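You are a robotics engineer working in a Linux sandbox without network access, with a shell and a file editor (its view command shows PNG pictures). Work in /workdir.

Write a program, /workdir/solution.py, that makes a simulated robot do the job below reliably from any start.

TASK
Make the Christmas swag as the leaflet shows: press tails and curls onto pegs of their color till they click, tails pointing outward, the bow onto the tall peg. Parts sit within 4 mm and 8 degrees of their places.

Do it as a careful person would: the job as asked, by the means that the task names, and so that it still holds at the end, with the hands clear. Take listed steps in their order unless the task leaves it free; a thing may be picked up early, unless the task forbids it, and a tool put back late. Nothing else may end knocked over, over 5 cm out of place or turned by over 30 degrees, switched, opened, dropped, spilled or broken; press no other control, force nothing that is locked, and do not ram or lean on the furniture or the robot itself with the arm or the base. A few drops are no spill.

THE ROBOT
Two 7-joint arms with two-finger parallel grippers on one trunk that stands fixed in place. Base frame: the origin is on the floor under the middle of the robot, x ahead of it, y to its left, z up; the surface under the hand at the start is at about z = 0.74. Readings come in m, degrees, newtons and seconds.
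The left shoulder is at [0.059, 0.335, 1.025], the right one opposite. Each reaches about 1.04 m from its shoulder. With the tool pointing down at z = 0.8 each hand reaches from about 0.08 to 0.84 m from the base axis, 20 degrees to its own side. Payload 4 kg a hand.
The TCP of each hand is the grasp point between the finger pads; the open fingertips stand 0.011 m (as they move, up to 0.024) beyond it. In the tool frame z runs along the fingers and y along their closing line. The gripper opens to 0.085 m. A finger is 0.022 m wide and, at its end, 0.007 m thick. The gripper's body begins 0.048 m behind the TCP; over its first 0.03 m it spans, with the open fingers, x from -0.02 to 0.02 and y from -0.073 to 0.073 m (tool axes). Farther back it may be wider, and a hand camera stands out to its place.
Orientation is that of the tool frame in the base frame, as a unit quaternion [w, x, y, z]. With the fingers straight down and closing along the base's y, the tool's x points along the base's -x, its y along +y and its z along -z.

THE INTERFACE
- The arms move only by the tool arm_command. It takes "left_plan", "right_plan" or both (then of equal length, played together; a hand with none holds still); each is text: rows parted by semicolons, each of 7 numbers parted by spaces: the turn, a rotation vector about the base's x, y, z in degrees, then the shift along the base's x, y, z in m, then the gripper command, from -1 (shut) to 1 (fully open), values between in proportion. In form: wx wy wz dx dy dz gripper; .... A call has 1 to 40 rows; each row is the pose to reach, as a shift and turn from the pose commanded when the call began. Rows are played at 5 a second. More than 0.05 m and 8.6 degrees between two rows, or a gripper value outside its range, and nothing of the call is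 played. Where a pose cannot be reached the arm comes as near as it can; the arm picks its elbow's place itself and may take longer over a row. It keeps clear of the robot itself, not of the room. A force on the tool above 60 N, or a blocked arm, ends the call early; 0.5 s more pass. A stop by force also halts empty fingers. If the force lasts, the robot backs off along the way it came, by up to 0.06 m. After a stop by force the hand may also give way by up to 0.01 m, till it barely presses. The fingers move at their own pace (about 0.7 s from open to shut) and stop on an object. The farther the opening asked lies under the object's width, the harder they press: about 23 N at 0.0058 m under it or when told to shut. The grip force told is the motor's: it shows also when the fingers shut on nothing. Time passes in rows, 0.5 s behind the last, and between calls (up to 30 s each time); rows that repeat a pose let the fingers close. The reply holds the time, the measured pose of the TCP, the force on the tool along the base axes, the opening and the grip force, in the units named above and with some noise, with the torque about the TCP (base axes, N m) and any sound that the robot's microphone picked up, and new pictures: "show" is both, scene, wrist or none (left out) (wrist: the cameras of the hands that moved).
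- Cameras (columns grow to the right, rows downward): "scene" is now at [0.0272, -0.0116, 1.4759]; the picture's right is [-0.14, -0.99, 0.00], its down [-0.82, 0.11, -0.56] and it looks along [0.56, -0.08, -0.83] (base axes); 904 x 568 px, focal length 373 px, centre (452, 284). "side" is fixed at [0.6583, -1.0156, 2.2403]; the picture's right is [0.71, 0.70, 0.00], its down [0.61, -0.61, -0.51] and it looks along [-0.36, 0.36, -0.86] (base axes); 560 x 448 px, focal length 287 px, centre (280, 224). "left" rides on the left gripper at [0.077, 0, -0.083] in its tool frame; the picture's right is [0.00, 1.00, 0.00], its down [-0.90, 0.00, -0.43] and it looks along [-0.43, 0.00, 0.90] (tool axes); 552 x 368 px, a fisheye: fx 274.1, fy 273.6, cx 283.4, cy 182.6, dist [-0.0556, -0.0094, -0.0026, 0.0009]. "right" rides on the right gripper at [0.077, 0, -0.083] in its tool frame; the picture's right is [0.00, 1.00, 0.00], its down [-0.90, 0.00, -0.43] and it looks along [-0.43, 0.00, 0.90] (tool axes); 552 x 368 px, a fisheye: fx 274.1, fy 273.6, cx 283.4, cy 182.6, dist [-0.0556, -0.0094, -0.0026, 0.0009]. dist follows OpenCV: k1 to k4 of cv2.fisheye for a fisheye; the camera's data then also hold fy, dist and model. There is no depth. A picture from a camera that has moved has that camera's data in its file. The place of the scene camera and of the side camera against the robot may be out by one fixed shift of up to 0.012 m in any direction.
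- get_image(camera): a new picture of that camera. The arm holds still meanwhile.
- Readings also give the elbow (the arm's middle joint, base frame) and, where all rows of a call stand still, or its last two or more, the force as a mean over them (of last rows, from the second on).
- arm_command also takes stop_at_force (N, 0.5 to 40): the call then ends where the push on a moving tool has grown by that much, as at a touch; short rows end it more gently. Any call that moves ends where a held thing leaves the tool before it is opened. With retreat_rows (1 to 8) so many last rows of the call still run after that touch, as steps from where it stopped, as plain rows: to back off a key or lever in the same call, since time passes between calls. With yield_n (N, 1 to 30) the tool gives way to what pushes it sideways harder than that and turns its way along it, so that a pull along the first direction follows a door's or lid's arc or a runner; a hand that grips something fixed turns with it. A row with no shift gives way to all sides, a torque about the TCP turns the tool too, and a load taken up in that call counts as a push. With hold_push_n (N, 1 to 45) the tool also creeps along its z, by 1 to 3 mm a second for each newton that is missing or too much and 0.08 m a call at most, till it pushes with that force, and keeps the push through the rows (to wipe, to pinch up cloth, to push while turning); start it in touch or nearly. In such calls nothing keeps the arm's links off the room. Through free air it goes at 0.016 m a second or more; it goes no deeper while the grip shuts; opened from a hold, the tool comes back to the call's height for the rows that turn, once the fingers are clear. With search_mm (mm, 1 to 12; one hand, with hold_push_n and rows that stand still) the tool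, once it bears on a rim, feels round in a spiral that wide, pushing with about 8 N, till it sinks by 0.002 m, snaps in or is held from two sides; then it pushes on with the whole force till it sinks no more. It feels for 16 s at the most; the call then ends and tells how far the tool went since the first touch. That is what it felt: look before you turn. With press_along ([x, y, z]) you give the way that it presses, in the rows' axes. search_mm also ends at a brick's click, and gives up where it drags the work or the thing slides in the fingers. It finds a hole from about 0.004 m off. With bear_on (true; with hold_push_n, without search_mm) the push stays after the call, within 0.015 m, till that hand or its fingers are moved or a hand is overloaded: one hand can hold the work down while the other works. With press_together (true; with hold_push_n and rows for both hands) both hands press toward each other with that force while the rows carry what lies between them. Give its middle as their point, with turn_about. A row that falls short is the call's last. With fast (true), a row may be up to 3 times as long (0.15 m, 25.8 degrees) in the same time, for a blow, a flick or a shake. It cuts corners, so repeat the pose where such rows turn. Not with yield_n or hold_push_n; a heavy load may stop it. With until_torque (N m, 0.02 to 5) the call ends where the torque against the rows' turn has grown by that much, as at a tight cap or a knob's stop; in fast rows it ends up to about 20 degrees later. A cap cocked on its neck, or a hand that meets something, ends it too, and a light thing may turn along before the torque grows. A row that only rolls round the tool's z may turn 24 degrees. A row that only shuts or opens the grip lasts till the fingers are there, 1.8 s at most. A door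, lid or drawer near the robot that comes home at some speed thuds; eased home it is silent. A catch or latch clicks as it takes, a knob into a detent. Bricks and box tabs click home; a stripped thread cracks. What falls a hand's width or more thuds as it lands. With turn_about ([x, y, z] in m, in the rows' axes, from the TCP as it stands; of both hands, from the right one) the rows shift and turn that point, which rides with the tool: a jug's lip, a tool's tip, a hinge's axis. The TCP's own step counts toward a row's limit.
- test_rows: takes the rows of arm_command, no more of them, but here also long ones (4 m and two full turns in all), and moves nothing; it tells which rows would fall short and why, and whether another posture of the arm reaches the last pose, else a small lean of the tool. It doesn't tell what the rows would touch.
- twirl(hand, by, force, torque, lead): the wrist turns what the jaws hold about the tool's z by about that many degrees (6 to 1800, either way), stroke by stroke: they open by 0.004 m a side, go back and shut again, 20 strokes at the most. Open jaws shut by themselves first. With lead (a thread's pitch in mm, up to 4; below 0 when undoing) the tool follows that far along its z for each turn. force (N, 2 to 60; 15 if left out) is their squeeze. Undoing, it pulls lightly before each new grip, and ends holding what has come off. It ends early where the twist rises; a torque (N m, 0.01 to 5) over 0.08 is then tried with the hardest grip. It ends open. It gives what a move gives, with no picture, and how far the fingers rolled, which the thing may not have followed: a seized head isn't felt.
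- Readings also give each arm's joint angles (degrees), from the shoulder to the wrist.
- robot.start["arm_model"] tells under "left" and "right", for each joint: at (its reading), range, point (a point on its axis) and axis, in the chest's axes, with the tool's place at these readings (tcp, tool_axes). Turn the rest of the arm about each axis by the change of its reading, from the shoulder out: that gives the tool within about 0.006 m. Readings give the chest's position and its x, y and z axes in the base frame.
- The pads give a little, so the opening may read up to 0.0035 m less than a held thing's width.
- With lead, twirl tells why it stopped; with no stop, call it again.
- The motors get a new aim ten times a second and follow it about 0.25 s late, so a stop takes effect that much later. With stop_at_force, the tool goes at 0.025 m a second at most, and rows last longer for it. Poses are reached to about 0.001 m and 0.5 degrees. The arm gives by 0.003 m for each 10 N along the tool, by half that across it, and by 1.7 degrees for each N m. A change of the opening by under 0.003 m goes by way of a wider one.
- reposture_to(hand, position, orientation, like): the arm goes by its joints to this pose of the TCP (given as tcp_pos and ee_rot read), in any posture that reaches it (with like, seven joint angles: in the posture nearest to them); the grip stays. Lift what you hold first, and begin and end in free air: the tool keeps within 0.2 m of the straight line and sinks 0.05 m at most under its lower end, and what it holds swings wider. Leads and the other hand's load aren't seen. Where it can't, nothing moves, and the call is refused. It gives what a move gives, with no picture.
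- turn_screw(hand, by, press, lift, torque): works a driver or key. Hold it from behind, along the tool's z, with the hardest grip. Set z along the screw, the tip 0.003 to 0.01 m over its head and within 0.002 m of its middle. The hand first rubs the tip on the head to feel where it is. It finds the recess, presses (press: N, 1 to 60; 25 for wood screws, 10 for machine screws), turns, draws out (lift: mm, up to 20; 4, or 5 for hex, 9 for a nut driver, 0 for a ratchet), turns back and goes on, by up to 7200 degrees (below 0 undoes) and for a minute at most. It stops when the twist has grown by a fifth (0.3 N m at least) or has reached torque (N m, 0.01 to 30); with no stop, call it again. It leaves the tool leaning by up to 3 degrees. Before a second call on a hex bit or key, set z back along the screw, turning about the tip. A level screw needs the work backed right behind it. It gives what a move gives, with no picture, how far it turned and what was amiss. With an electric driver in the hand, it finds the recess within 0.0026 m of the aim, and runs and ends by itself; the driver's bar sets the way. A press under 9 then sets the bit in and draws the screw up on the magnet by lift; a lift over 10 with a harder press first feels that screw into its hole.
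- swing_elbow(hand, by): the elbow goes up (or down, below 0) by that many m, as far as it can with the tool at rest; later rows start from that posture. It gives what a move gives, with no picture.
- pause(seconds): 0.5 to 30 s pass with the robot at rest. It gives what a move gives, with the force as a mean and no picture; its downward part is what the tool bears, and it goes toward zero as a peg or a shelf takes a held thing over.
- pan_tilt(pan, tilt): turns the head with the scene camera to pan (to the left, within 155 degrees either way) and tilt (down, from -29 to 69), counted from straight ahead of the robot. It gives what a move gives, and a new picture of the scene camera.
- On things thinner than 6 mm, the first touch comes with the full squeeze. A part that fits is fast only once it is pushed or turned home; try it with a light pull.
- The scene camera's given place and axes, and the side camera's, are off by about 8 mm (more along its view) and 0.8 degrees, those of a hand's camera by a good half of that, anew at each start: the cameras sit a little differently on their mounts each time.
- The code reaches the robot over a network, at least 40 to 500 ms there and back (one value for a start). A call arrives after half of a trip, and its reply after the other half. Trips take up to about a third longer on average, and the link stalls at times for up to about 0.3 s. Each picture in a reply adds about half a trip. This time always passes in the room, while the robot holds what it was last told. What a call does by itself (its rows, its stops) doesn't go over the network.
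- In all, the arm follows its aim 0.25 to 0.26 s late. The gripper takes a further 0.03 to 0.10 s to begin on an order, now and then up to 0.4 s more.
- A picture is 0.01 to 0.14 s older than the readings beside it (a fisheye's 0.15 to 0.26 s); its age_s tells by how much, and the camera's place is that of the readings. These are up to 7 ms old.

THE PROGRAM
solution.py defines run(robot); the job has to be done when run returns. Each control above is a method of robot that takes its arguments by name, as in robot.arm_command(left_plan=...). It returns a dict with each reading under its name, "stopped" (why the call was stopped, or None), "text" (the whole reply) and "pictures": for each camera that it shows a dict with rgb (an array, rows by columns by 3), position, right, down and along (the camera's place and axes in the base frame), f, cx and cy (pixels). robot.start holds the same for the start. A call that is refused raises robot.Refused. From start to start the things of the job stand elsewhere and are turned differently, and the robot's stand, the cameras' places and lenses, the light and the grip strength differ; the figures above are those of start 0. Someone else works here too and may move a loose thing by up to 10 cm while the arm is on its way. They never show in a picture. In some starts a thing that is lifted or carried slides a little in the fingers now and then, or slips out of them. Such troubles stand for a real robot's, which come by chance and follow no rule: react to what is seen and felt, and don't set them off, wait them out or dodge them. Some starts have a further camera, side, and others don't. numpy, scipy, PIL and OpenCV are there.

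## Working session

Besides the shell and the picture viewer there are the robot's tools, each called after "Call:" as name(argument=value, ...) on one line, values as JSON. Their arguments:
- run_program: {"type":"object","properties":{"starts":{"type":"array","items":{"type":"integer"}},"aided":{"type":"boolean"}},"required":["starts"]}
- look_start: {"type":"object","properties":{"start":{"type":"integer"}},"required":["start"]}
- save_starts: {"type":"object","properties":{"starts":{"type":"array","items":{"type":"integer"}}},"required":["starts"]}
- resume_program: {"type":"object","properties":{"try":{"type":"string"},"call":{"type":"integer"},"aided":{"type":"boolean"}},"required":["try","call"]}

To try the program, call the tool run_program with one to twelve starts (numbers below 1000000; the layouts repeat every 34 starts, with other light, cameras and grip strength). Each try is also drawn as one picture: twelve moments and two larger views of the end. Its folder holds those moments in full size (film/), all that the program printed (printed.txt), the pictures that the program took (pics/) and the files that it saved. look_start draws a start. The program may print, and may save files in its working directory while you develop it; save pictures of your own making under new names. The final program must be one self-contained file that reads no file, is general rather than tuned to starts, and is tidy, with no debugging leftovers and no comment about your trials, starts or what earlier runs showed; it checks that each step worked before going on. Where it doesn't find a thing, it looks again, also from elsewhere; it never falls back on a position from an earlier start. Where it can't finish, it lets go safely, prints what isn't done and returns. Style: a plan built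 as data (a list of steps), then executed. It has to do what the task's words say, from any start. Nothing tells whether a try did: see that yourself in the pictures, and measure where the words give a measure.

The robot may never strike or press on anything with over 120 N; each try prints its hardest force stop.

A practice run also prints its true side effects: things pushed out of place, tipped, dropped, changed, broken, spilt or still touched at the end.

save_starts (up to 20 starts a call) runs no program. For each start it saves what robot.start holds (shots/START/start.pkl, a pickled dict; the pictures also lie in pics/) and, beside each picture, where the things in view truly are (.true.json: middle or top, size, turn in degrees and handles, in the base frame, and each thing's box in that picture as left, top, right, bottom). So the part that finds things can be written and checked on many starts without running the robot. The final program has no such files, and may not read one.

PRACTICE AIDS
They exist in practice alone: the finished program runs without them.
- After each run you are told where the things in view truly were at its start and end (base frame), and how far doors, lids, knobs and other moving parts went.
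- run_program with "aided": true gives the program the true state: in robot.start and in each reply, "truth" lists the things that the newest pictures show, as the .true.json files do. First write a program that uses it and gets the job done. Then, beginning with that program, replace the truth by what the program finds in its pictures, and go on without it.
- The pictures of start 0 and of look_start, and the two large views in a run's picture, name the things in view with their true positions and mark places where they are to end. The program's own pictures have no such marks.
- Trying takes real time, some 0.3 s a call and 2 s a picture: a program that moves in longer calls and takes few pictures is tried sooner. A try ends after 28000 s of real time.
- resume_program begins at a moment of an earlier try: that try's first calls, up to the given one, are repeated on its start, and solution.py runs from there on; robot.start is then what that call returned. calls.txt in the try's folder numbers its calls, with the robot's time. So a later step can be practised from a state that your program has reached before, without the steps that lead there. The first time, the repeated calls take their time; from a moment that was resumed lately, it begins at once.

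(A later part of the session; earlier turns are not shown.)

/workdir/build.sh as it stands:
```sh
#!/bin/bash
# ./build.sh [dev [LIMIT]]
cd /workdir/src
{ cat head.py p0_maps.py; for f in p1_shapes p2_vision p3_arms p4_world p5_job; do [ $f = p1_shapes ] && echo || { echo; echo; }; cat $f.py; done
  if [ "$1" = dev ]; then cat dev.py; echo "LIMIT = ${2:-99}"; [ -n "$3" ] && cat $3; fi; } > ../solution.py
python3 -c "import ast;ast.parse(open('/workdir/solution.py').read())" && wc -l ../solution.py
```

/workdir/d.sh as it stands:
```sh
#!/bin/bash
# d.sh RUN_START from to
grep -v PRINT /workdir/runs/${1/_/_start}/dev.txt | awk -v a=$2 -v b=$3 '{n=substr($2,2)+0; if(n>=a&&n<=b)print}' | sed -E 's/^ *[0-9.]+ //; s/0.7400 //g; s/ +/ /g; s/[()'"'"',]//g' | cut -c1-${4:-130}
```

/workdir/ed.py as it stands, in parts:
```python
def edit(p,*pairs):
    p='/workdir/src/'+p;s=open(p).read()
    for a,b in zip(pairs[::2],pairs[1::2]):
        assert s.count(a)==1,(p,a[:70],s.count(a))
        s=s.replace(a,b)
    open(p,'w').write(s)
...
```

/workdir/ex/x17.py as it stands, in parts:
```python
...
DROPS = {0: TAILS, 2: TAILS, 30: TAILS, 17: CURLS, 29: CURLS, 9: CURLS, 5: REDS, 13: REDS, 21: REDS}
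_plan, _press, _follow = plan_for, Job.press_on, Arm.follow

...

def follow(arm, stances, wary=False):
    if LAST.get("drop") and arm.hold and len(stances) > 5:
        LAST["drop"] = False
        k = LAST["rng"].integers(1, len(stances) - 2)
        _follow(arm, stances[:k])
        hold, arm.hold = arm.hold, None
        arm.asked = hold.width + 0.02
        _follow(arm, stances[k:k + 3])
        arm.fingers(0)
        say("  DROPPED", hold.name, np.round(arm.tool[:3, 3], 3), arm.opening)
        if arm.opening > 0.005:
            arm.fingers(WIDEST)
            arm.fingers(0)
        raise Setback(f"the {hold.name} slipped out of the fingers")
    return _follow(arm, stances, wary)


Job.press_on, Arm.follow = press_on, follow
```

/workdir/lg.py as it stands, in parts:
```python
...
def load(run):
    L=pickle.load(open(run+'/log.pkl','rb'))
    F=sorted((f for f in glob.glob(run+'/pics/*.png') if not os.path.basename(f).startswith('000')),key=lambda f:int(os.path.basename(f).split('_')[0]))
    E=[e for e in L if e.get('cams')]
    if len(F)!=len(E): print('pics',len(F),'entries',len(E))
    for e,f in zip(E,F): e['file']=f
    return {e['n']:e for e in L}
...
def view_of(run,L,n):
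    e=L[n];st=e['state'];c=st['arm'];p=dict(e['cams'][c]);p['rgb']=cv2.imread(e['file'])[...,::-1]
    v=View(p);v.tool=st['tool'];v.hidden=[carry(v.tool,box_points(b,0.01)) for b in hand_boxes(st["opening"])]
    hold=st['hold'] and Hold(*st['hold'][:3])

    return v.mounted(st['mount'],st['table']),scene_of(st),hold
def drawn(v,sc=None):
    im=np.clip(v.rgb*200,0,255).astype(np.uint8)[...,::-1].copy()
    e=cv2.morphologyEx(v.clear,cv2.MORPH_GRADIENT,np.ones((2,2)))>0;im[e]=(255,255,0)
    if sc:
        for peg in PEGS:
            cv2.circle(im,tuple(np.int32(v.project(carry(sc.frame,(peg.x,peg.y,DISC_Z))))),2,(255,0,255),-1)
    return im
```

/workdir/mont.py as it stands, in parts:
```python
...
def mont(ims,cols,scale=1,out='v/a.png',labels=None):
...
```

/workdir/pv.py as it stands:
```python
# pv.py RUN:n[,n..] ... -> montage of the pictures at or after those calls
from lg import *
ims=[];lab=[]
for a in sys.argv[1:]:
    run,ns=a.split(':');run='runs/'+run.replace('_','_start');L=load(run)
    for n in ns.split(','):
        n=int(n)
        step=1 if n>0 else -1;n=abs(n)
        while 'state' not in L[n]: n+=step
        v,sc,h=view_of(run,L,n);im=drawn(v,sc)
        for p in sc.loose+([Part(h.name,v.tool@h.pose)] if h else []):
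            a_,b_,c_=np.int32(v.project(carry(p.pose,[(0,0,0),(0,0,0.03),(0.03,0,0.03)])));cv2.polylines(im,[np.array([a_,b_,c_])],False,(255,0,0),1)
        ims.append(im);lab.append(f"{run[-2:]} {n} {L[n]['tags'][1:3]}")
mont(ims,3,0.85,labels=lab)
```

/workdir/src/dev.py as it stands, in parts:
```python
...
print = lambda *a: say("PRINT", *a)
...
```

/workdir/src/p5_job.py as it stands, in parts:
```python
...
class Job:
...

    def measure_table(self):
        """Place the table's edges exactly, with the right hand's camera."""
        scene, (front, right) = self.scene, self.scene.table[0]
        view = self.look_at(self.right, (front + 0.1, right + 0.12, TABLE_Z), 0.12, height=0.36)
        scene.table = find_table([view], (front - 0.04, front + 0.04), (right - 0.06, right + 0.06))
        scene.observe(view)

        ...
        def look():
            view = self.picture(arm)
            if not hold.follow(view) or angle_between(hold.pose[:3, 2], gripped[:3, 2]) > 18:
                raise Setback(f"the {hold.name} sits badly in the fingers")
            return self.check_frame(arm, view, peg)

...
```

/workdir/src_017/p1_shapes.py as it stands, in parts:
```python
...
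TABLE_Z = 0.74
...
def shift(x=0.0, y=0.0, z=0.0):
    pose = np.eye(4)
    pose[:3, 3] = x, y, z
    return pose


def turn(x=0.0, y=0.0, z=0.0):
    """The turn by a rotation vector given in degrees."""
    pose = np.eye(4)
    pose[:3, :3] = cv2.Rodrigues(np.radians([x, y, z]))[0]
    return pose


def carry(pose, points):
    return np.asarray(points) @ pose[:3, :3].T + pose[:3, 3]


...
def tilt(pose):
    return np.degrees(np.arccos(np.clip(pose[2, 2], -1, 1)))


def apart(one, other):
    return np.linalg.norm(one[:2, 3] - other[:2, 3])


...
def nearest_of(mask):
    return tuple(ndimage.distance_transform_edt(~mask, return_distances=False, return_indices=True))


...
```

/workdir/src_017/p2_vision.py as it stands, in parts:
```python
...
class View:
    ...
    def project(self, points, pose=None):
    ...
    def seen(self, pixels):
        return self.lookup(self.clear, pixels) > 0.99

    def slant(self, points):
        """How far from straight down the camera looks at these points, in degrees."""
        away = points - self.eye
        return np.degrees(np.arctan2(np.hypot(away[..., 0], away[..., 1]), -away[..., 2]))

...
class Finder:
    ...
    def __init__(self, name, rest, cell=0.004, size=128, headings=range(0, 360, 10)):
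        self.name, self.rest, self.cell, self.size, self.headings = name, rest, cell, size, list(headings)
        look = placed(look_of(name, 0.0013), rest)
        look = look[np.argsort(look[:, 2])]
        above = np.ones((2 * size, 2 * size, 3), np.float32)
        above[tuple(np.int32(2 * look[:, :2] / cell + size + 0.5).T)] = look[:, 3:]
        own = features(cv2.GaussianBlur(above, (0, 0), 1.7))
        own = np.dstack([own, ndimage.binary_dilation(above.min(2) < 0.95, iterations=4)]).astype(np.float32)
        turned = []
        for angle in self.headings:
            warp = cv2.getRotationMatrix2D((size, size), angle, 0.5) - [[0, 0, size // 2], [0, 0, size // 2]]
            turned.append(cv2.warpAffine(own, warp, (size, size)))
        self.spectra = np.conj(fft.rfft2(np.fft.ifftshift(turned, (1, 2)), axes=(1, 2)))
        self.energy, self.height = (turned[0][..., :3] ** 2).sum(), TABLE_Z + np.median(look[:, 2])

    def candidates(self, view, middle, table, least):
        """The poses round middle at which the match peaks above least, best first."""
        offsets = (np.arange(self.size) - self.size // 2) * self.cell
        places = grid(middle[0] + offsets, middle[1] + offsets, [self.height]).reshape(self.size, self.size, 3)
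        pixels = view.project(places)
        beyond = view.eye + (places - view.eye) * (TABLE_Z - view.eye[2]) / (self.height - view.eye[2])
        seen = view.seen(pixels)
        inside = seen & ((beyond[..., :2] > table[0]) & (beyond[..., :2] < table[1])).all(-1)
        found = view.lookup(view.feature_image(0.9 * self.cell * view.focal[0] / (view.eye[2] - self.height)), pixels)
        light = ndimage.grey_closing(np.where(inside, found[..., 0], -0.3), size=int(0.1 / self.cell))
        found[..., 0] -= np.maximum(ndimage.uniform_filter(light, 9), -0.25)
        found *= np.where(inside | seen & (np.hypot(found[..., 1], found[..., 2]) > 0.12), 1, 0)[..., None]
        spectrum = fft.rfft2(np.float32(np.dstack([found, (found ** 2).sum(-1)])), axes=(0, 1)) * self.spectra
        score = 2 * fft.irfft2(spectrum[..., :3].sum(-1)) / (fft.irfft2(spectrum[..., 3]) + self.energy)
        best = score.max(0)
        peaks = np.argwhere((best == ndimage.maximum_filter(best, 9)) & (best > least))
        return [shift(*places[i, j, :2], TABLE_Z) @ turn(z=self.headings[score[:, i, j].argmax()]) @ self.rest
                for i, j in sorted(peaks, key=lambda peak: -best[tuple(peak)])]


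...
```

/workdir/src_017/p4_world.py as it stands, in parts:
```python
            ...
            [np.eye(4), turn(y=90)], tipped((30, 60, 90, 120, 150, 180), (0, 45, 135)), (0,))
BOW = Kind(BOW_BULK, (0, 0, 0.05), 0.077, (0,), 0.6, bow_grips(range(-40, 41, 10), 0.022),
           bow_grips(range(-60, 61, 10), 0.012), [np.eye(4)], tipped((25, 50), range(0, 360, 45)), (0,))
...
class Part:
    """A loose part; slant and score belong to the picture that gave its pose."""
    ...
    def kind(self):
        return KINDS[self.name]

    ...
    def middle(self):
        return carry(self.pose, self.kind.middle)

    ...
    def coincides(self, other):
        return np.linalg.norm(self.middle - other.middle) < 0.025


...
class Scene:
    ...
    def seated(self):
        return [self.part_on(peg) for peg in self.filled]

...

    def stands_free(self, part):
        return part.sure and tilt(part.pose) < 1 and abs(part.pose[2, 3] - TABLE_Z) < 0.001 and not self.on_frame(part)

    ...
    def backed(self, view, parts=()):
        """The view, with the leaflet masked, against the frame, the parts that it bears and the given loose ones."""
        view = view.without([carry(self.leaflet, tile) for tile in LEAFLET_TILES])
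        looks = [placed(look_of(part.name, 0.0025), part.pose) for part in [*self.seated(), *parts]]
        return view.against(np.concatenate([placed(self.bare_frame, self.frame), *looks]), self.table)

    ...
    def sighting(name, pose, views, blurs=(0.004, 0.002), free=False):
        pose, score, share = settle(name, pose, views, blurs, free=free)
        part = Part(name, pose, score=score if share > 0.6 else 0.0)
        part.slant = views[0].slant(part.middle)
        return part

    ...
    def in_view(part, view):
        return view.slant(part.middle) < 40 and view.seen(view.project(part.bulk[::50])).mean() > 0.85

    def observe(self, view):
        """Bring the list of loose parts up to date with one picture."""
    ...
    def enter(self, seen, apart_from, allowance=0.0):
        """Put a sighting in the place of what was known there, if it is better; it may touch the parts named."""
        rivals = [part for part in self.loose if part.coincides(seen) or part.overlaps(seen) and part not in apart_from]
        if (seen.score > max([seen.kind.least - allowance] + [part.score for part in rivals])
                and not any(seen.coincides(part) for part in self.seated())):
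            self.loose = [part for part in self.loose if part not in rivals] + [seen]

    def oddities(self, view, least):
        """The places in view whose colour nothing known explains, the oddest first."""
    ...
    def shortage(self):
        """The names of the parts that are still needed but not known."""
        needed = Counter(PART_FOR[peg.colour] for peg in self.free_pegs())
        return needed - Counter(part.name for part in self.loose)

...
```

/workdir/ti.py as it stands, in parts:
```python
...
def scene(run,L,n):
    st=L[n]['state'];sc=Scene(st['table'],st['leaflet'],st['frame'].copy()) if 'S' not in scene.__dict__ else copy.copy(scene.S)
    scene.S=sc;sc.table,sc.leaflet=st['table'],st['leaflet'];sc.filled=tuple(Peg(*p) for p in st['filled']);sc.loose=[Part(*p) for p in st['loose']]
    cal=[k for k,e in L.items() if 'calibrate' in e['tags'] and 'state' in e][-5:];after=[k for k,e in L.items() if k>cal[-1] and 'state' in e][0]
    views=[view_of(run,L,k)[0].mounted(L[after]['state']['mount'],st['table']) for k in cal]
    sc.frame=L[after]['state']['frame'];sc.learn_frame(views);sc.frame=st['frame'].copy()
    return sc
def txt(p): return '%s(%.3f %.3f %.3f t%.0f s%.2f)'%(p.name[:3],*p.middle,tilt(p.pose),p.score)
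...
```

```bash
cd /workdir; sed -i 's/def follow(arm, stances, wary=False):/def follow(arm, stances, wary=False):/; s/_plan, _press, _follow = plan_for, Job.press_on, Arm.follow/_plan, _press, _follow = plan_for, Job.press_on, Arm.roam/; s/Job.press_on, Arm.follow = press_on, follow/Job.press_on, Arm.roam = press_on, follow/' ex/x17.py; tail -32 ex/x17.py; ./build.sh; ./d.sh 017_21 0 60 150; python3 - <<'E'
from lg import *
L=load('runs/017_start21')
for n,e in L.items():
    if 'state' in e and 'take_stock' in e['tags']:
        st=e['state'];eye=e['cams'][st['arm']]['position'];print(n,st['arm'][0],np.round(eye,2),len(st['loose']),'id' if 'identify' in e['tags'] else '',end=' | ')
print(st['table'],st['leaflet'][:2,3]);print([(p[0][:3],np.round(p[1][:2,3],3).tolist(),round(p[3],2),round(p[2])) for p in st['loose'] if 'tail' not in p[0]])
E
```

```text
    here = np.array(job.robot.start["left_tcp_pos"])
    s = KEYS[min(KEYS, key=lambda k: np.linalg.norm(here - k))]
    LAST.update(layout=s, rng=np.random.default_rng(s + 2000), p=DROPS.get(s, {}))
    say("LAYOUT", s, LAST["p"])
    return _plan(job)


def press_on(job, arm, peg, seat):
    first = arm.hold.name == "bow" and not LAST.get("bow")
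    LAST["drop"] = LAST["rng"].random() < LAST["p"].get(arm.hold.name[:3], 0) or first
    LAST["bow"] = LAST.get("bow") or first
    return _press(job, arm, peg, seat)


def follow(arm, stances, wary=False):
    if LAST.get("drop") and arm.hold and len(stances) > 5:
        LAST["drop"] = False
        k = LAST["rng"].integers(1, len(stances) - 2)
        _follow(arm, stances[:k])
        hold, arm.hold = arm.hold, None
        arm.asked = hold.width + 0.02
        _follow(arm, stances[k:k + 3])
        arm.fingers(0)
        say("  DROPPED", hold.name, np.round(arm.tool[:3, 3], 3), arm.opening)
        if arm.opening > 0.005:
            arm.fingers(WIDEST)
            arm.fingers(0)
        raise Setback(f"the {hold.name} slipped out of the fingers")
    return _follow(arm, stances, wary)


Job.press_on, Arm.roam = press_on, follow
2085 ../solution.py
#0 LAYOUT 21 {red: 0.4}
#0 STEP raise the left hand
#3 reposture_to left [-27.2 31.7 -66.6 76.0 28.8 90.3 144.4] [-9.7 13.7 -3.3 64.2 -5.8 52.7 8.3]
#3 STEP raise the right hand
#6 reposture_to right [-11.9 21.6 -33.2 76.9 11.6 84.7 159.5] [-7.0 13.4 0.3 64.9 -7.3 52.0 9.0]
#6 STEP find the table the leaflet and the frame
#7 scene [ 0.278 -0.606 0.978 0.784] 0.5324 0.1316 y-92.9 t0
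#7 STEP calibrate the left camera
#20 calibrated left [-0.6 2.4 1.7] [-0.02 0.2 -0.36] 0.5321 0.1353 y-92.1 t0
#20 STEP calibrate the right camera
#36 calibrated right [-4.4 -1.7 -6.5] [-0.05 -0.16 -0.03] 0.5328 0.1357 y-92.1 t0
#36 STEP correct the heads camera
#36 STEP measure the leaflet
#40 leaflet 0.7467 0.1259 y-6.6 t0 head 0.0022 -0.0029 0.0000 y0.7 t0
#40 STEP measure the table
#43 table [ 0.282 -0.60895082 0.982 0.78104918] leaflet 0.7467 0.1259 y-6.6 t0
#43 STEP find the parts
 File "solution.py" line 2249 in run
 _runSpyrobot
 ~~~~^^^^^^^^^^^^
 File "solution.py" line 2078 in run
 if job.carry_outstep:
 ~~~~~~~~~~~~~^^^^^^
 File "solution.py" line 2226 in carry_out
 return _carry_outself step
 File "solution.py" line 2043 in carry_out
 step.action*step.arguments
 ~~~~~~~~~~~^^^^^^^^^^^^^^^^^
 File "solution.py" line 2146 in wrapper
 result = plainself *a **k
 File "solution.py" line 2011 in mount
 self.pick_uppart transfer
 ~~~~~~~~~~~~^^^^^^^^^^^^^^^^
 File "solution.py" line 2146 in wrapper
 result = plainself *a **k
 File "solution.py" line 2193 in pick_up
 return _pick_upjob part t
 File "solution.py" line 1879 in pick_up
 arm.straightshiftz=0.04 @ goal
 ~~~~~~~~~~~~^^^^^^^^^^^^^^^^^^^^^^
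 File "solution.py" line 975 in straight
 return self.followstances
 ~~~~~~~~~~~^^^^^^^^^
 File "solution.py" line 2296 in follow
 return _followarm stances wary
TypeError: Arm.follow takes 2 positional arguments but 3 were given

46 r [ 0.41 -0.49  1.08] 4  | 49 r [ 0.63 -0.49  1.08] 5  | 51 r [ 0.86 -0.46  1.08] 8  | 53 r [ 0.85 -0.26  1.08] 10  | 55 r [ 0.63 -0.26  1.08] 12  | 57 r [ 0.48 -0.26  1.08] 11  | 59 r [ 0.41 -0.03  1.08] 12  | 61 r [ 0.64 -0.03  1.08] 12  | 63 r [ 0.79 -0.03  1.08] 12  | 68 l [0.85 0.23 1.08] 12  | 70 l [0.63 0.2  1.08] 12  | 72 l [0.41 0.2  1.08] 12  | 74 l [0.41 0.43 1.08] 12  | 77 l [0.63 0.43 1.08] 14  | 79 l [0.85 0.43 1.08] 16  | 81 l [0.79 0.66 1.08] 17  | 83 l [0.63 0.66 1.08] 18  | 85 l [0.41 0.66 1.08] 18  | 87 l [0.41 0.66 1.01] 19  | 89 l [0.47 0.5  1.01] 19  | 91 l [0.47 0.25 1.01] 19  | 93 l [0.47 0.06 1.01] 19  | 95 l [0.63 0.09 1.01] 19  | 97 l [0.63 0.28 1.01] 19  | 99 l [0.63 0.47 1.01] 19  | 101 l [0.63 0.66 1.01] 19  | 103 l [0.82 0.63 1.01] 19  | 105 l [0.85 0.47 1.01] 19  | 107 l [0.85 0.28 1.01] 19  | 109 l [0.79 0.09 1.01] 19  | 114 r [ 0.79 -0.11  1.01] 19  | 117 r [ 0.85 -0.3   1.01] 19  | 119 r [ 0.88 -0.42  1.01] 19 id | 121 r [ 0.88 -0.33  0.98] 19 id | 123 r [ 0.79 -0.42  0.98] 19 id | 125 r [ 0.88 -0.45  0.98] 19 id | 127 r [ 0.83 -0.36  1.01] 19 id | 129 r [ 0.87 -0.3   0.98] 19 id | 131 r [ 0.75 -0.36  0.98] 19 id | 134 r [ 0.84 -0.45  0.98] 19 id | 136 r [ 0.85 -0.49  1.01] 19  | 138 r [ 0.63 -0.49  1.01] 18  | 140 r [ 0.63 -0.3   1.01] 18  | 142 r [ 0.63 -0.1   1.01] 18  | 144 r [ 0.41 -0.11  1.01] 18  | 147 r [ 0.41 -0.3   1.01] 18  | 149 r [ 0.47 -0.52  1.01] 18  | [[ 0.282 -0.609]
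 [ 0.982  0.781]] [0.7467 0.1259]
[('red', [0.613, -0.542], np.float64(0.89), 12), ('red', [0.725, -0.539], np.float64(0.87), 19), ('red', [0.715, -0.425], np.float64(0.86), 18), ('red', [0.649, -0.263], np.float64(0.87), 3), ('red', [0.906, -0.265], np.float64(0.89), 10), ('bow', [0.874, -0.417], np.float64(0.84), 17), ('red', [0.419, -0.18], np.float64(0.84), 17), ('jut', [0.919, 0.422], np.float64(0.82), 13), ('jut', [0.614, 0.535], np.float64(0.83), 30), ('jut', [0.708, 0.495], np.float64(0.65), 32)]
```

```bash
cd /workdir; python3 pv.py 017_21:74,89,91,72,119,136; python3 - <<'E'
from lg import *
L=load('runs/017_start21')
for n in (85,87,117,134,136,138):
    print(n,[(p[0][:3],np.round(p[1][:2,3],3).tolist(),round(float(p[3]),2),round(tilt(p[1]))) for p in L[n]['state']['loose'] if 'tail' not in p[0] and (p[0][0]=='j' or p[1][0,3]>0.85)])
E
```

```text
85 [('red', [0.906, -0.265], 0.89, 0), ('bow', [0.874, -0.415], 0.74, 0), ('red', [0.914, -0.511], 0.57, 90), ('jut', [0.612, 0.536], 0.8, 0), ('jut', [0.709, 0.495], 0.84, 0), ('jut', [0.919, 0.422], 0.82, 0)]
87 [('red', [0.906, -0.265], 0.89, 0), ('bow', [0.874, -0.415], 0.74, 0), ('red', [0.914, -0.511], 0.57, 90), ('jut', [0.614, 0.535], 0.68, 0), ('jut', [0.709, 0.495], 0.84, 0), ('jut', [0.919, 0.422], 0.82, 0)]
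117 [('red', [0.906, -0.265], 0.89, 0), ('bow', [0.874, -0.415], 0.74, 0), ('red', [0.914, -0.511], 0.57, 90), ('jut', [0.919, 0.422], 0.82, 0), ('jut', [0.614, 0.535], 0.83, 0), ('jut', [0.708, 0.495], 0.65, 0)]
134 [('red', [0.906, -0.265], 0.89, 0), ('bow', [0.874, -0.416], 0.75, 0), ('red', [0.915, -0.513], 0.58, 90), ('jut', [0.919, 0.422], 0.82, 0), ('jut', [0.614, 0.535], 0.83, 0), ('jut', [0.708, 0.495], 0.65, 0)]
136 [('red', [0.906, -0.265], 0.89, 0), ('bow', [0.874, -0.416], 0.75, 0), ('red', [0.915, -0.513], 0.58, 90), ('jut', [0.919, 0.422], 0.82, 0), ('jut', [0.614, 0.535], 0.83, 0), ('jut', [0.708, 0.495], 0.65, 0)]
138 [('red', [0.906, -0.265], 0.89, 0), ('bow', [0.874, -0.417], 0.84, 0), ('jut', [0.919, 0.422], 0.82, 0), ('jut', [0.614, 0.535], 0.83, 0), ('jut', [0.708, 0.495], 0.65, 0)]
```

View /workdir/v/a.png

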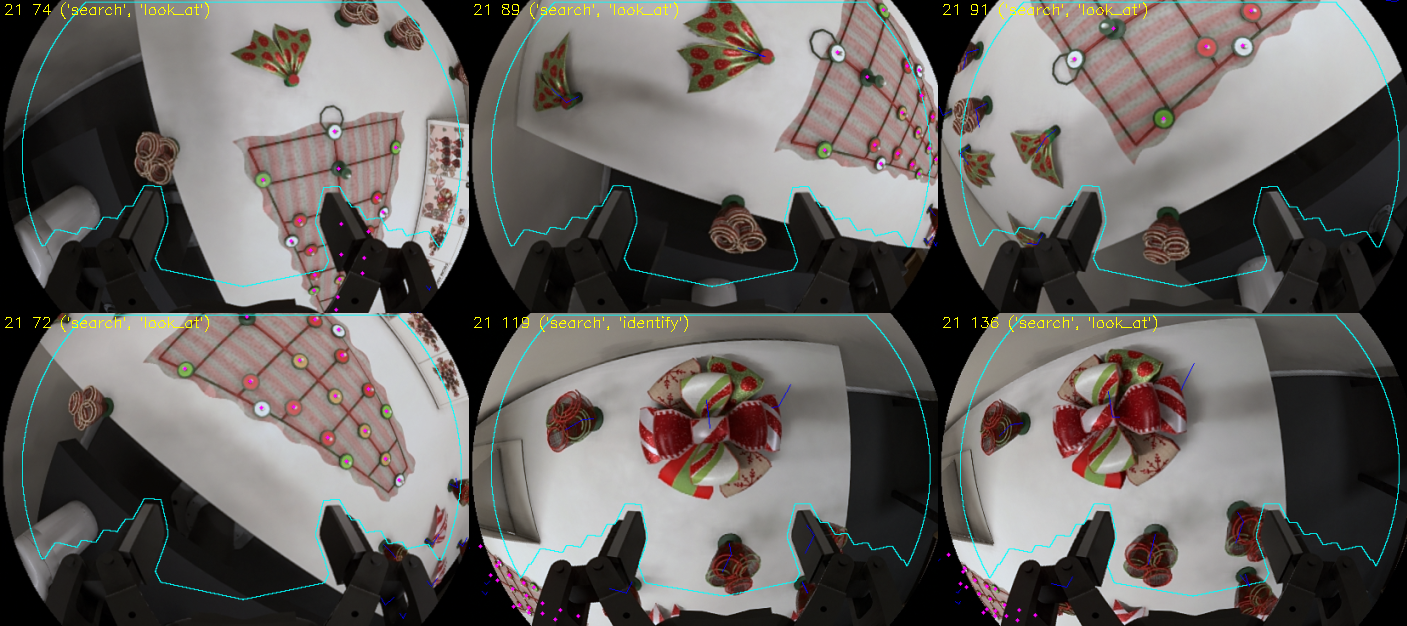

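```bash
cd /workdir; cat > t22.py <<'E'
from ti import *
run='runs/017_start21';L=load(run)
for n in (74,89,91,72):
    sc=scene(run,L,n);v=view_of(run,L,n)[0];b=sc.backed(v,sc.loose)
    T=shift(0.289,0.392,TABLE_Z)@turn(z=-125);p=Part('jute curl',T)
    f=[f for f in sc.finders if f.name=='jute curl'][0]
    c=[(lo,np.round(q[:2,3],3).tolist()) for lo in (0.35,0.25,0.15) for q in f.candidates(b,v.eye,sc.table,lo) if apart(q,T)<0.03][:1]
    print(n,'slant %.0f'%v.slant(p.middle),sc.in_view(p,b),txt(sc.sighting(p.name,T,[b])),txt(sc.sighting(p.name,T@turn(z=90),[b])),c,[np.round(o[:2],3).tolist() for o in sc.oddities(v,0.1)])
E
python3 t22.py; for s in 9 30; do python3 s.py 015_$s | cut -c1-600; done; python3 - <<'E'
import json,glob,pickle,numpy as np
S=pickle.load(open('/workdir/scenes2.pkl','rb'));print(type(S),type(S[0]),S[0].keys() if hasattr(S[0],'keys') else len(S[0]))
E
head -30 t19.py
```

```text
74 slant 23 True jut(0.289 0.393 0.785 t0 s0.66) jut(0.289 0.393 0.785 t0 s0.60) [] [[0.5, 0.486], [0.59, 0.521]]
89 slant 43 False jut(0.287 0.391 0.785 t0 s0.73) jut(0.288 0.392 0.785 t0 s0.67) [] [[0.396, 0.636]]
91 slant 46 False jut(0.288 0.393 0.785 t0 s0.80) jut(0.287 0.393 0.785 t0 s0.71) [] []
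72 slant 38 True jut(0.288 0.393 0.785 t0 s0.88) jut(0.289 0.393 0.785 t0 s0.82) [] []
#97 l dot 448 596 y-23 .91 c0 ln -0 -0 | #107 DROPPED dotted tail 0.579 0.298 0.889 0 | #114 l dot 321 449 y91 .92 c1.1 ln -0 -0 | #124 DROPPED dotted tail 0.451 0.337 0.89 0 | #131 l dot 393 379 y72 .85 c2.3 ln -0 -0~ | #153 id dot 539 396 775 y-11 t24 .91 | #163 id dot 558 261 745 y14 t4 .92 | #163 l dot 558 261 745 y14 t4 .92 c16.2 ln -1 -0 STAGE 485 554 y0 | #194 SNAP 1 x1 | #215 SNAP 2 x1 | #227 id jut 660 362 y-73 .89 dot 539 396 775 y-11 t23 .91 | #227 l dot 539 396 775 y-11 t23 .91 c5.5 ln -13 10 STAGE 571 528 y0 | #258 SNAP 3 x1 | #261 l dot 533 392 y-172 .93 c4.3 ln -0 -0 | #271 DROP
#85 swing_elbow left 11.7, 27.3, -36.4, 107.3, 20 , 51.7, -46.6 17.8, 25.4, -27.4, 107.5, 14.5, 50.4, -4 | #85 !! swing_elbow None None left hand out of reach, approached as far as arm can: row 1 | #98 l dot 392 631 y-0 .92 c0 ln -0 -0 | #108 DROPPED dotted tail 0.522 0.247 0.887 0 | #131 SNAP 1 x1 | #149 SNAP 2 x1 | #169 SNAP 3 x1 | #193 SNAP 4 x1 | #199 r str 364 -396 y0 .96 c0.7 ln -0 -0 | #209 DROPPED striped tail 0.365 -0.316 0.886 0 | #216 r str 355 -397 y3 .96 c0.9 ln -0 -0 | #226 DROPPED striped tail 0.373 -0.207 0.888 0 | #241 id str 523 -261 777 y-164 t171 .73 | #241 r str 523 -261 7
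<class 'dict'> <class 'tuple'> 4
# seat feasibility for all layouts
from t14 import *
for s in range(34):
    job,sc=setup(s);f0=S[s][2]
    if f0 is not None and apart(f0,sc.frame)<0.05: sc.leaflet=sc.frame@np.linalg.inv(f0)@sc.leaflet
    sc.loose=[];cr=sc.crowding(0.004),sc.crowding(0.008)
    if cr[0]: sc.frame=shift(-min(cr[1],0.033))@sc.frame
    out=[]
    for peg in PEGS:
        seats=job.seats(peg);out.append('%.1f'%(best_transfer(seats,seats).cost/2));sc.filled+=(peg,)
    print(s,'%.2f %.2f %4.0f'%(*sc.frame[:2,3],heading(sc.frame)),'%.3f %.3f'%cr,' '.join(out),flush=True)
```

```bash
cd /workdir; python3 - <<'E'
from ed import *
edit('p2_vision.py','''        own = np.dstack([own, ndimage.binary_dilation(above.min(2) < 0.95, iterations=4)]).astype(np.float32)
        turned = []
        for angle in self.headings:
            warp = cv2.getRotationMatrix2D((size, size), angle, 0.5) - [[0, 0, size // 2], [0, 0, size // 2]]
            turned.append(cv2.warpAffine(own, warp, (size, size)))
        self.spectra = np.conj(fft.rfft2(np.fft.ifftshift(turned, (1, 2)), axes=(1, 2)))
        self.energy, self.height = (turned[0][..., :3] ** 2).sum(), TABLE_Z + np.median(look[:, 2])
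''','''        own = np.dstack([own, ndimage.binary_dilation(above.min(2) < 0.95, iterations=4)]).astype(np.float32)
        turned = []
        for angle in self.headings:
            warp = cv2.getRotationMatrix2D((size, size), angle, 0.5) - [[0, 0, size // 2], [0, 0, size // 2]]
            layers = cv2.warpAffine(own, warp, (size, size))
            turned.append(np.dstack([layers, (layers[..., :3] ** 2).sum(-1)]))
        self.spectra = np.conj(fft.rfft2(np.fft.ifftshift(turned, (1, 2)), axes=(1, 2)))
        self.energy, self.height = turned[0][..., 4].sum(), TABLE_Z + np.median(look[:, 2])
''','''        light = ndimage.grey_closing(np.where(inside, found[..., 0], -0.3), size=int(0.1 / self.cell))
''','''        light = ndimage.grey_closing(found[..., 0][nearest_of(inside)], size=int(0.1 / self.cell))
''','''        found *= np.where(inside | seen & (np.hypot(found[..., 1], found[..., 2]) > 0.12), 1, 0)[..., None]
        spectrum = fft.rfft2(np.float32(np.dstack([found, (found ** 2).sum(-1)])), axes=(0, 1)) * self.spectra
        score = 2 * fft.irfft2(spectrum[..., :3].sum(-1)) / (fft.irfft2(spectrum[..., 3]) + self.energy)
''','''        found *= inside[..., None]
        layers = np.dstack([found, (found ** 2).sum(-1), inside | ~seen])
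        spectrum = fft.rfft2(np.float32(layers), axes=(0, 1)) * self.spectra
        energy = 0.9 * fft.irfft2(spectrum[..., 4]) + 0.1 * self.energy
        score = 2 * fft.irfft2(spectrum[..., :3].sum(-1)) / (fft.irfft2(spectrum[..., 3]) + energy)
''','''        """The poses round middle at which the match peaks above least, best first."""''','''        """The poses round middle at which the match over the table peaks above least, best first."""''')
E
./build.sh; python3 t22.py
cat > t23.py <<'E'
# replay of the first stock-taking: counts, ghosts, bow scores
from ti import *
for nm in sys.argv[1:]:
    run='runs/'+nm.replace('_','_start');L=load(run)
    ns=[n for n,e in L.items() if 'state' in e and ('take_stock' in e['tags'] or 'measure_table' in e['tags']) and 'mount' not in e['tags'] and 'identify' not in e['tags']][:19]
    sc=scene(run,L,ns[0]);sc.loose=[];ever={};t0=time.time();truth=[t for e in L.values() for t in e.get('truth') or []]
    for n in ns:
        st=L[n]['state'];sc.frame,sc.table=st['frame'].copy(),st['table'];sc.observe(view_of(run,L,n)[0])
        for p in sc.loose:
            if p.name=='bow' or tilt(p.pose)>5: ever.setdefault((p.name[:3],*np.round(p.middle[:2],1).tolist(),round(tilt(p.pose))),set()).add(round(float(p.score),2))
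    print(nm,len(ns),'%.0fs'%(time.time()-t0),len(sc.loose),dict(sc.shortage()),[txt(p) for p in sc.loose if not p.sure],ever,flush=True)
E
(python3 t23.py 017_21 017_9 017_30 017_0 017_2 017_17 > /tmp/a1 &  python3 t23.py 017_29 017_5 017_13 017_32 017_22 017_11 > /tmp/a2; wait); cat /tmp/a1 /tmp/a2
```

```text
2088 ../solution.py
74 slant 23 True jut(0.289 0.393 0.785 t0 s0.66) jut(0.289 0.393 0.785 t0 s0.60) [(0.35, [0.29, 0.394])] [[0.5, 0.486], [0.59, 0.521]]
89 slant 43 False jut(0.287 0.391 0.785 t0 s0.73) jut(0.288 0.392 0.785 t0 s0.67) [(0.35, [0.302, 0.408])] [[0.396, 0.636]]
91 slant 46 False jut(0.288 0.393 0.785 t0 s0.80) jut(0.287 0.393 0.785 t0 s0.71) [(0.35, [0.305, 0.371])] []
72 slant 38 True jut(0.288 0.393 0.785 t0 s0.88) jut(0.289 0.393 0.785 t0 s0.82) [(0.35, [0.295, 0.381])] []
017_21 19 39s 20 {} ['bow(0.874 -0.415 0.790 t0 s0.74)', 'red(0.877 -0.485 0.766 t90 s0.57)', 'jut(0.614 0.535 0.785 t0 s0.68)', 'jut(0.289 0.393 0.785 t0 s0.59)'] {('bow', 0.9, -0.4, 0): {0.89, 0.74}, ('red', 0.9, -0.5, 90): {0.57}}
017_9 19 44s 20 {} ['bow(0.818 -0.293 0.790 t0 s0.75)', 'jut(0.790 0.390 0.785 t0 s0.69)', 'jut(0.879 0.222 0.785 t0 s0.60)'] {('jut', 0.5, -0.4, 90): {0.64}, ('bow', 0.8, -0.3, 0): {0.85, 0.75}}
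017_30 19 42s 19 {} [] {('jut', 0.4, -0.3, 90): {0.64}, ('jut', 0.5, -0.4, 90): {0.62}, ('bow', 0.8, -0.4, 0): {0.63, 0.87}}
017_0 19 41s 20 {} ['bow(0.845 -0.390 0.790 t0 s0.72)', 'jut(0.881 0.157 0.785 t0 s0.58)'] {('red', 0.6, -0.5, 90): {0.76}, ('bow', 0.8, -0.4, 0): {0.91, 0.72}, ('jut', 0.6, 0.4, 90): {0.71}}
017_2 19 41s 19 {} ['bow(0.733 -0.205 0.790 t0 s0.73)'] {('bow', 0.7, -0.2, 0): {0.88, 0.73}}
017_17 19 35s 19 {} [] {('red', 0.6, -0.5, 90): {0.7}, ('bow', 0.8, -0.5, 0): {0.7, 0.77}}
017_29 19 41s 20 {} ['bow(0.814 -0.362 0.790 t0 s0.72)', 'jut(0.895 0.158 0.785 t0 s0.59)'] {('bow', 0.8, -0.4, 0): {0.85, 0.72}, ('jut', 0.4, 0.3, 90): {0.73}, ('jut', 0.6, 0.4, 90): {0.68}}
017_5 19 36s 19 {} [] {('bow', 0.8, -0.5, 0): {0.67, 0.87}, ('jut', 0.6, 0.4, 90): {0.69}}
017_13 18 33s 19 {} [] {('bow', 0.8, -0.4, 0): {0.89}, ('jut', 0.5, -0.3, 90): {0.59}}
017_32 19 41s 19 {} ['bow(0.868 -0.298 0.790 t0 s0.73)'] {('bow', 0.9, -0.3, 0): {0.86, 0.73}}
017_22 19 41s 19 {} [] {('bow', 0.8, -0.2, 0): {0.83, 0.82}}
017_11 19 38s 19 {} [] {('red', 0.7, -0.4, 90): {0.75}, ('bow', 0.9, -0.4, 0): {0.9}}
```

```bash
cd /workdir; grep -h "choose . bow" runs/01[45]_start*/dev.txt | cut -c1-120; python3 - <<'E'
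from ti import *
ims=[];lab=[]
for nm,g in (('017_0',(0.881,0.157)),('017_9',(0.879,0.222)),('017_29',(0.895,0.158))):
    run='runs/'+nm.replace('_','_start');L=load(run);n=max(n for n,e in L.items() if 'state' in e);st=L[n]['state']
    print(nm,carry(np.linalg.inv(st['leaflet']),(*g,0.785)).round(3),len(st['loose']),[txt(Part(*p)) for p in st['loose'] if p[3]<0.75])
    ns=[n for n,e in L.items() if 'state' in e and 'take_stock' in e['tags']]
    n=min(ns,key=lambda n:np.hypot(*(np.array(L[n]['cams'][L[n]['state']['arm']]['position'][:2])-g-(0,0.1))))
    v,sc,h=view_of(run,L,n);sc=scene(run,L,n);b=sc.backed(v);im=drawn(b);cv2.circle(im,tuple(np.int32(v.project(np.array((*g,0.785))))),8,(255,0,0),1);ims.append(im);lab.append(nm)
mont(ims,3,0.8,labels=lab)
E
```

```text
1137.4 #486   choose r bow(0.7236 -0.3729 0.7400 y-57.5 t0) s0.91 c1.2 tw [141. 234.] ln 10.0 10.0 sk 0 
1531.8 #564   choose r bow(0.7836 -0.3834 0.7400 y97.0 t0) s0.91 c3.1 tw [167.  41.] ln 20.0 20.0 sk 0 
1399.4 #500   choose r bow(0.8885 -0.1671 0.7400 y-176.8 t0) s0.88 c3.5 tw [190. 134.] ln 30.0 30.0 sk 0 
1342.1 #504   choose r bow(0.8813 -0.3211 0.7400 y86.6 t0) s0.89 c9.1 tw [186. 115.] ln 30.0 30.0 sk 0 STAGE (0.7460 -0.
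1376.8 #519   choose r bow(0.7455 -0.4277 0.7400 y134.9 t0) s0.92 c1.5 tw [224. 131.] ln 20.0 20.0 sk 0 
1089.9 #426   choose r bow(0.8498 -0.2172 0.7400 y-165.6 t0) s0.91 c2.2 tw [173. 132.] ln 20.0 20.0 sk 0 
1227.5 #532   choose r bow(0.8567 -0.4022 0.7400 y-18.5 t0) s0.92 c8.3 tw [197. 157.] ln 30.0 30.0 STAGE (0.6920 -0.5300
1254.7 #547   choose r bow(0.6909 -0.5304 0.7400 y-0.0 t0) s0.93 c0.9 tw [163. 315.] ln -0.0 -0.0 
1158.4 #499   choose r bow(0.8509 -0.1810 0.7400 y-89.2 t0) s0.91 c3.4 tw [193. 245.] ln 30.0 30.0 
1224.9 #542   choose r bow(0.8787 -0.3016 0.7400 y-89.6 t0) s0.90 c3.4 tw [183. 241.] ln 30.0 30.0 
1345.0 #579   choose r bow(0.8323 -0.1625 0.7400 y-50.5 t0) s0.91 c6.6 tw [147.  26.] ln 30.0 30.0 
1632.4 #631   choose r bow(0.8812 -0.3210 0.7400 y86.5 t0) s0.89 c8.7 tw [186. 115.] ln 30.0 30.0 STAGE (0.7360 -0.4200 
1667.5 #647   choose r bow(0.7344 -0.4208 0.7400 y135.4 t0) s0.92 c1.2 tw [221. 137.] ln 10.0 10.0 
017_0 [0.148 0.172 0.045] 19 ['bow(0.845 -0.390 0.790 t0 s0.72)']
017_9 [0.143 0.181 0.045] 19 ['bow(0.818 -0.293 0.790 t0 s0.75)', 'jut(0.790 0.390 0.785 t0 s0.69)']
017_29 [0.167 0.181 0.045] 19 ['bow(0.814 -0.362 0.790 t0 s0.72)']
```

View /workdir/v/a.png

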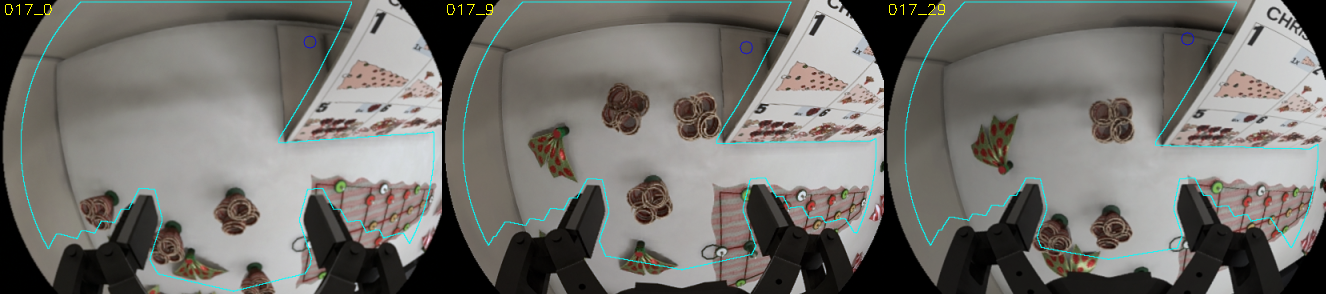

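```bash
cd /workdir; python3 - <<'E'
from ed import *
edit('p4_world.py','''        if (seen.score > max([seen.kind.least - allowance] + [part.score for part in rivals])
                and not any(seen.coincides(part) for part in self.seated())):
''','''        if (seen.score > max([seen.kind.least - allowance] + [part.score for part in rivals])
                and not any(seen.coincides(part) for part in self.seated()) and not self.behind_leaflet(seen)):
''','''    def stands_free(self, part):
''','''    def behind_leaflet(self, part):
        depth, across, _ = carry(np.linalg.inv(self.leaflet), part.middle)
        return depth > 0.07 and abs(across) < 0.215

    def stands_free(self, part):
''','0.077, (0,), 0.6, bow_grips','0.077, (0,), 0.55, bow_grips')
E
./build.sh; python3 t23.py 017_21 017_0 | cut -c1-250; ./build.sh dev 99 ../ex/x17.py; rm -rf src_018; cp -r src src_018
```

```text
2092 ../solution.py
017_21 19 41s 19 {} ['jut(0.614 0.535 0.785 t0 s0.68)', 'jut(0.289 0.393 0.785 t0 s0.59)'] {('bow', 0.9, -0.4, 0): {0.89}}
017_0 19 46s 19 {} [] {('red', 0.6, -0.5, 90): {0.76}, ('bow', 0.8, -0.4, 0): {0.91}, ('jut', 0.6, 0.4, 90): {0.71}}
2306 ../solution.py
```

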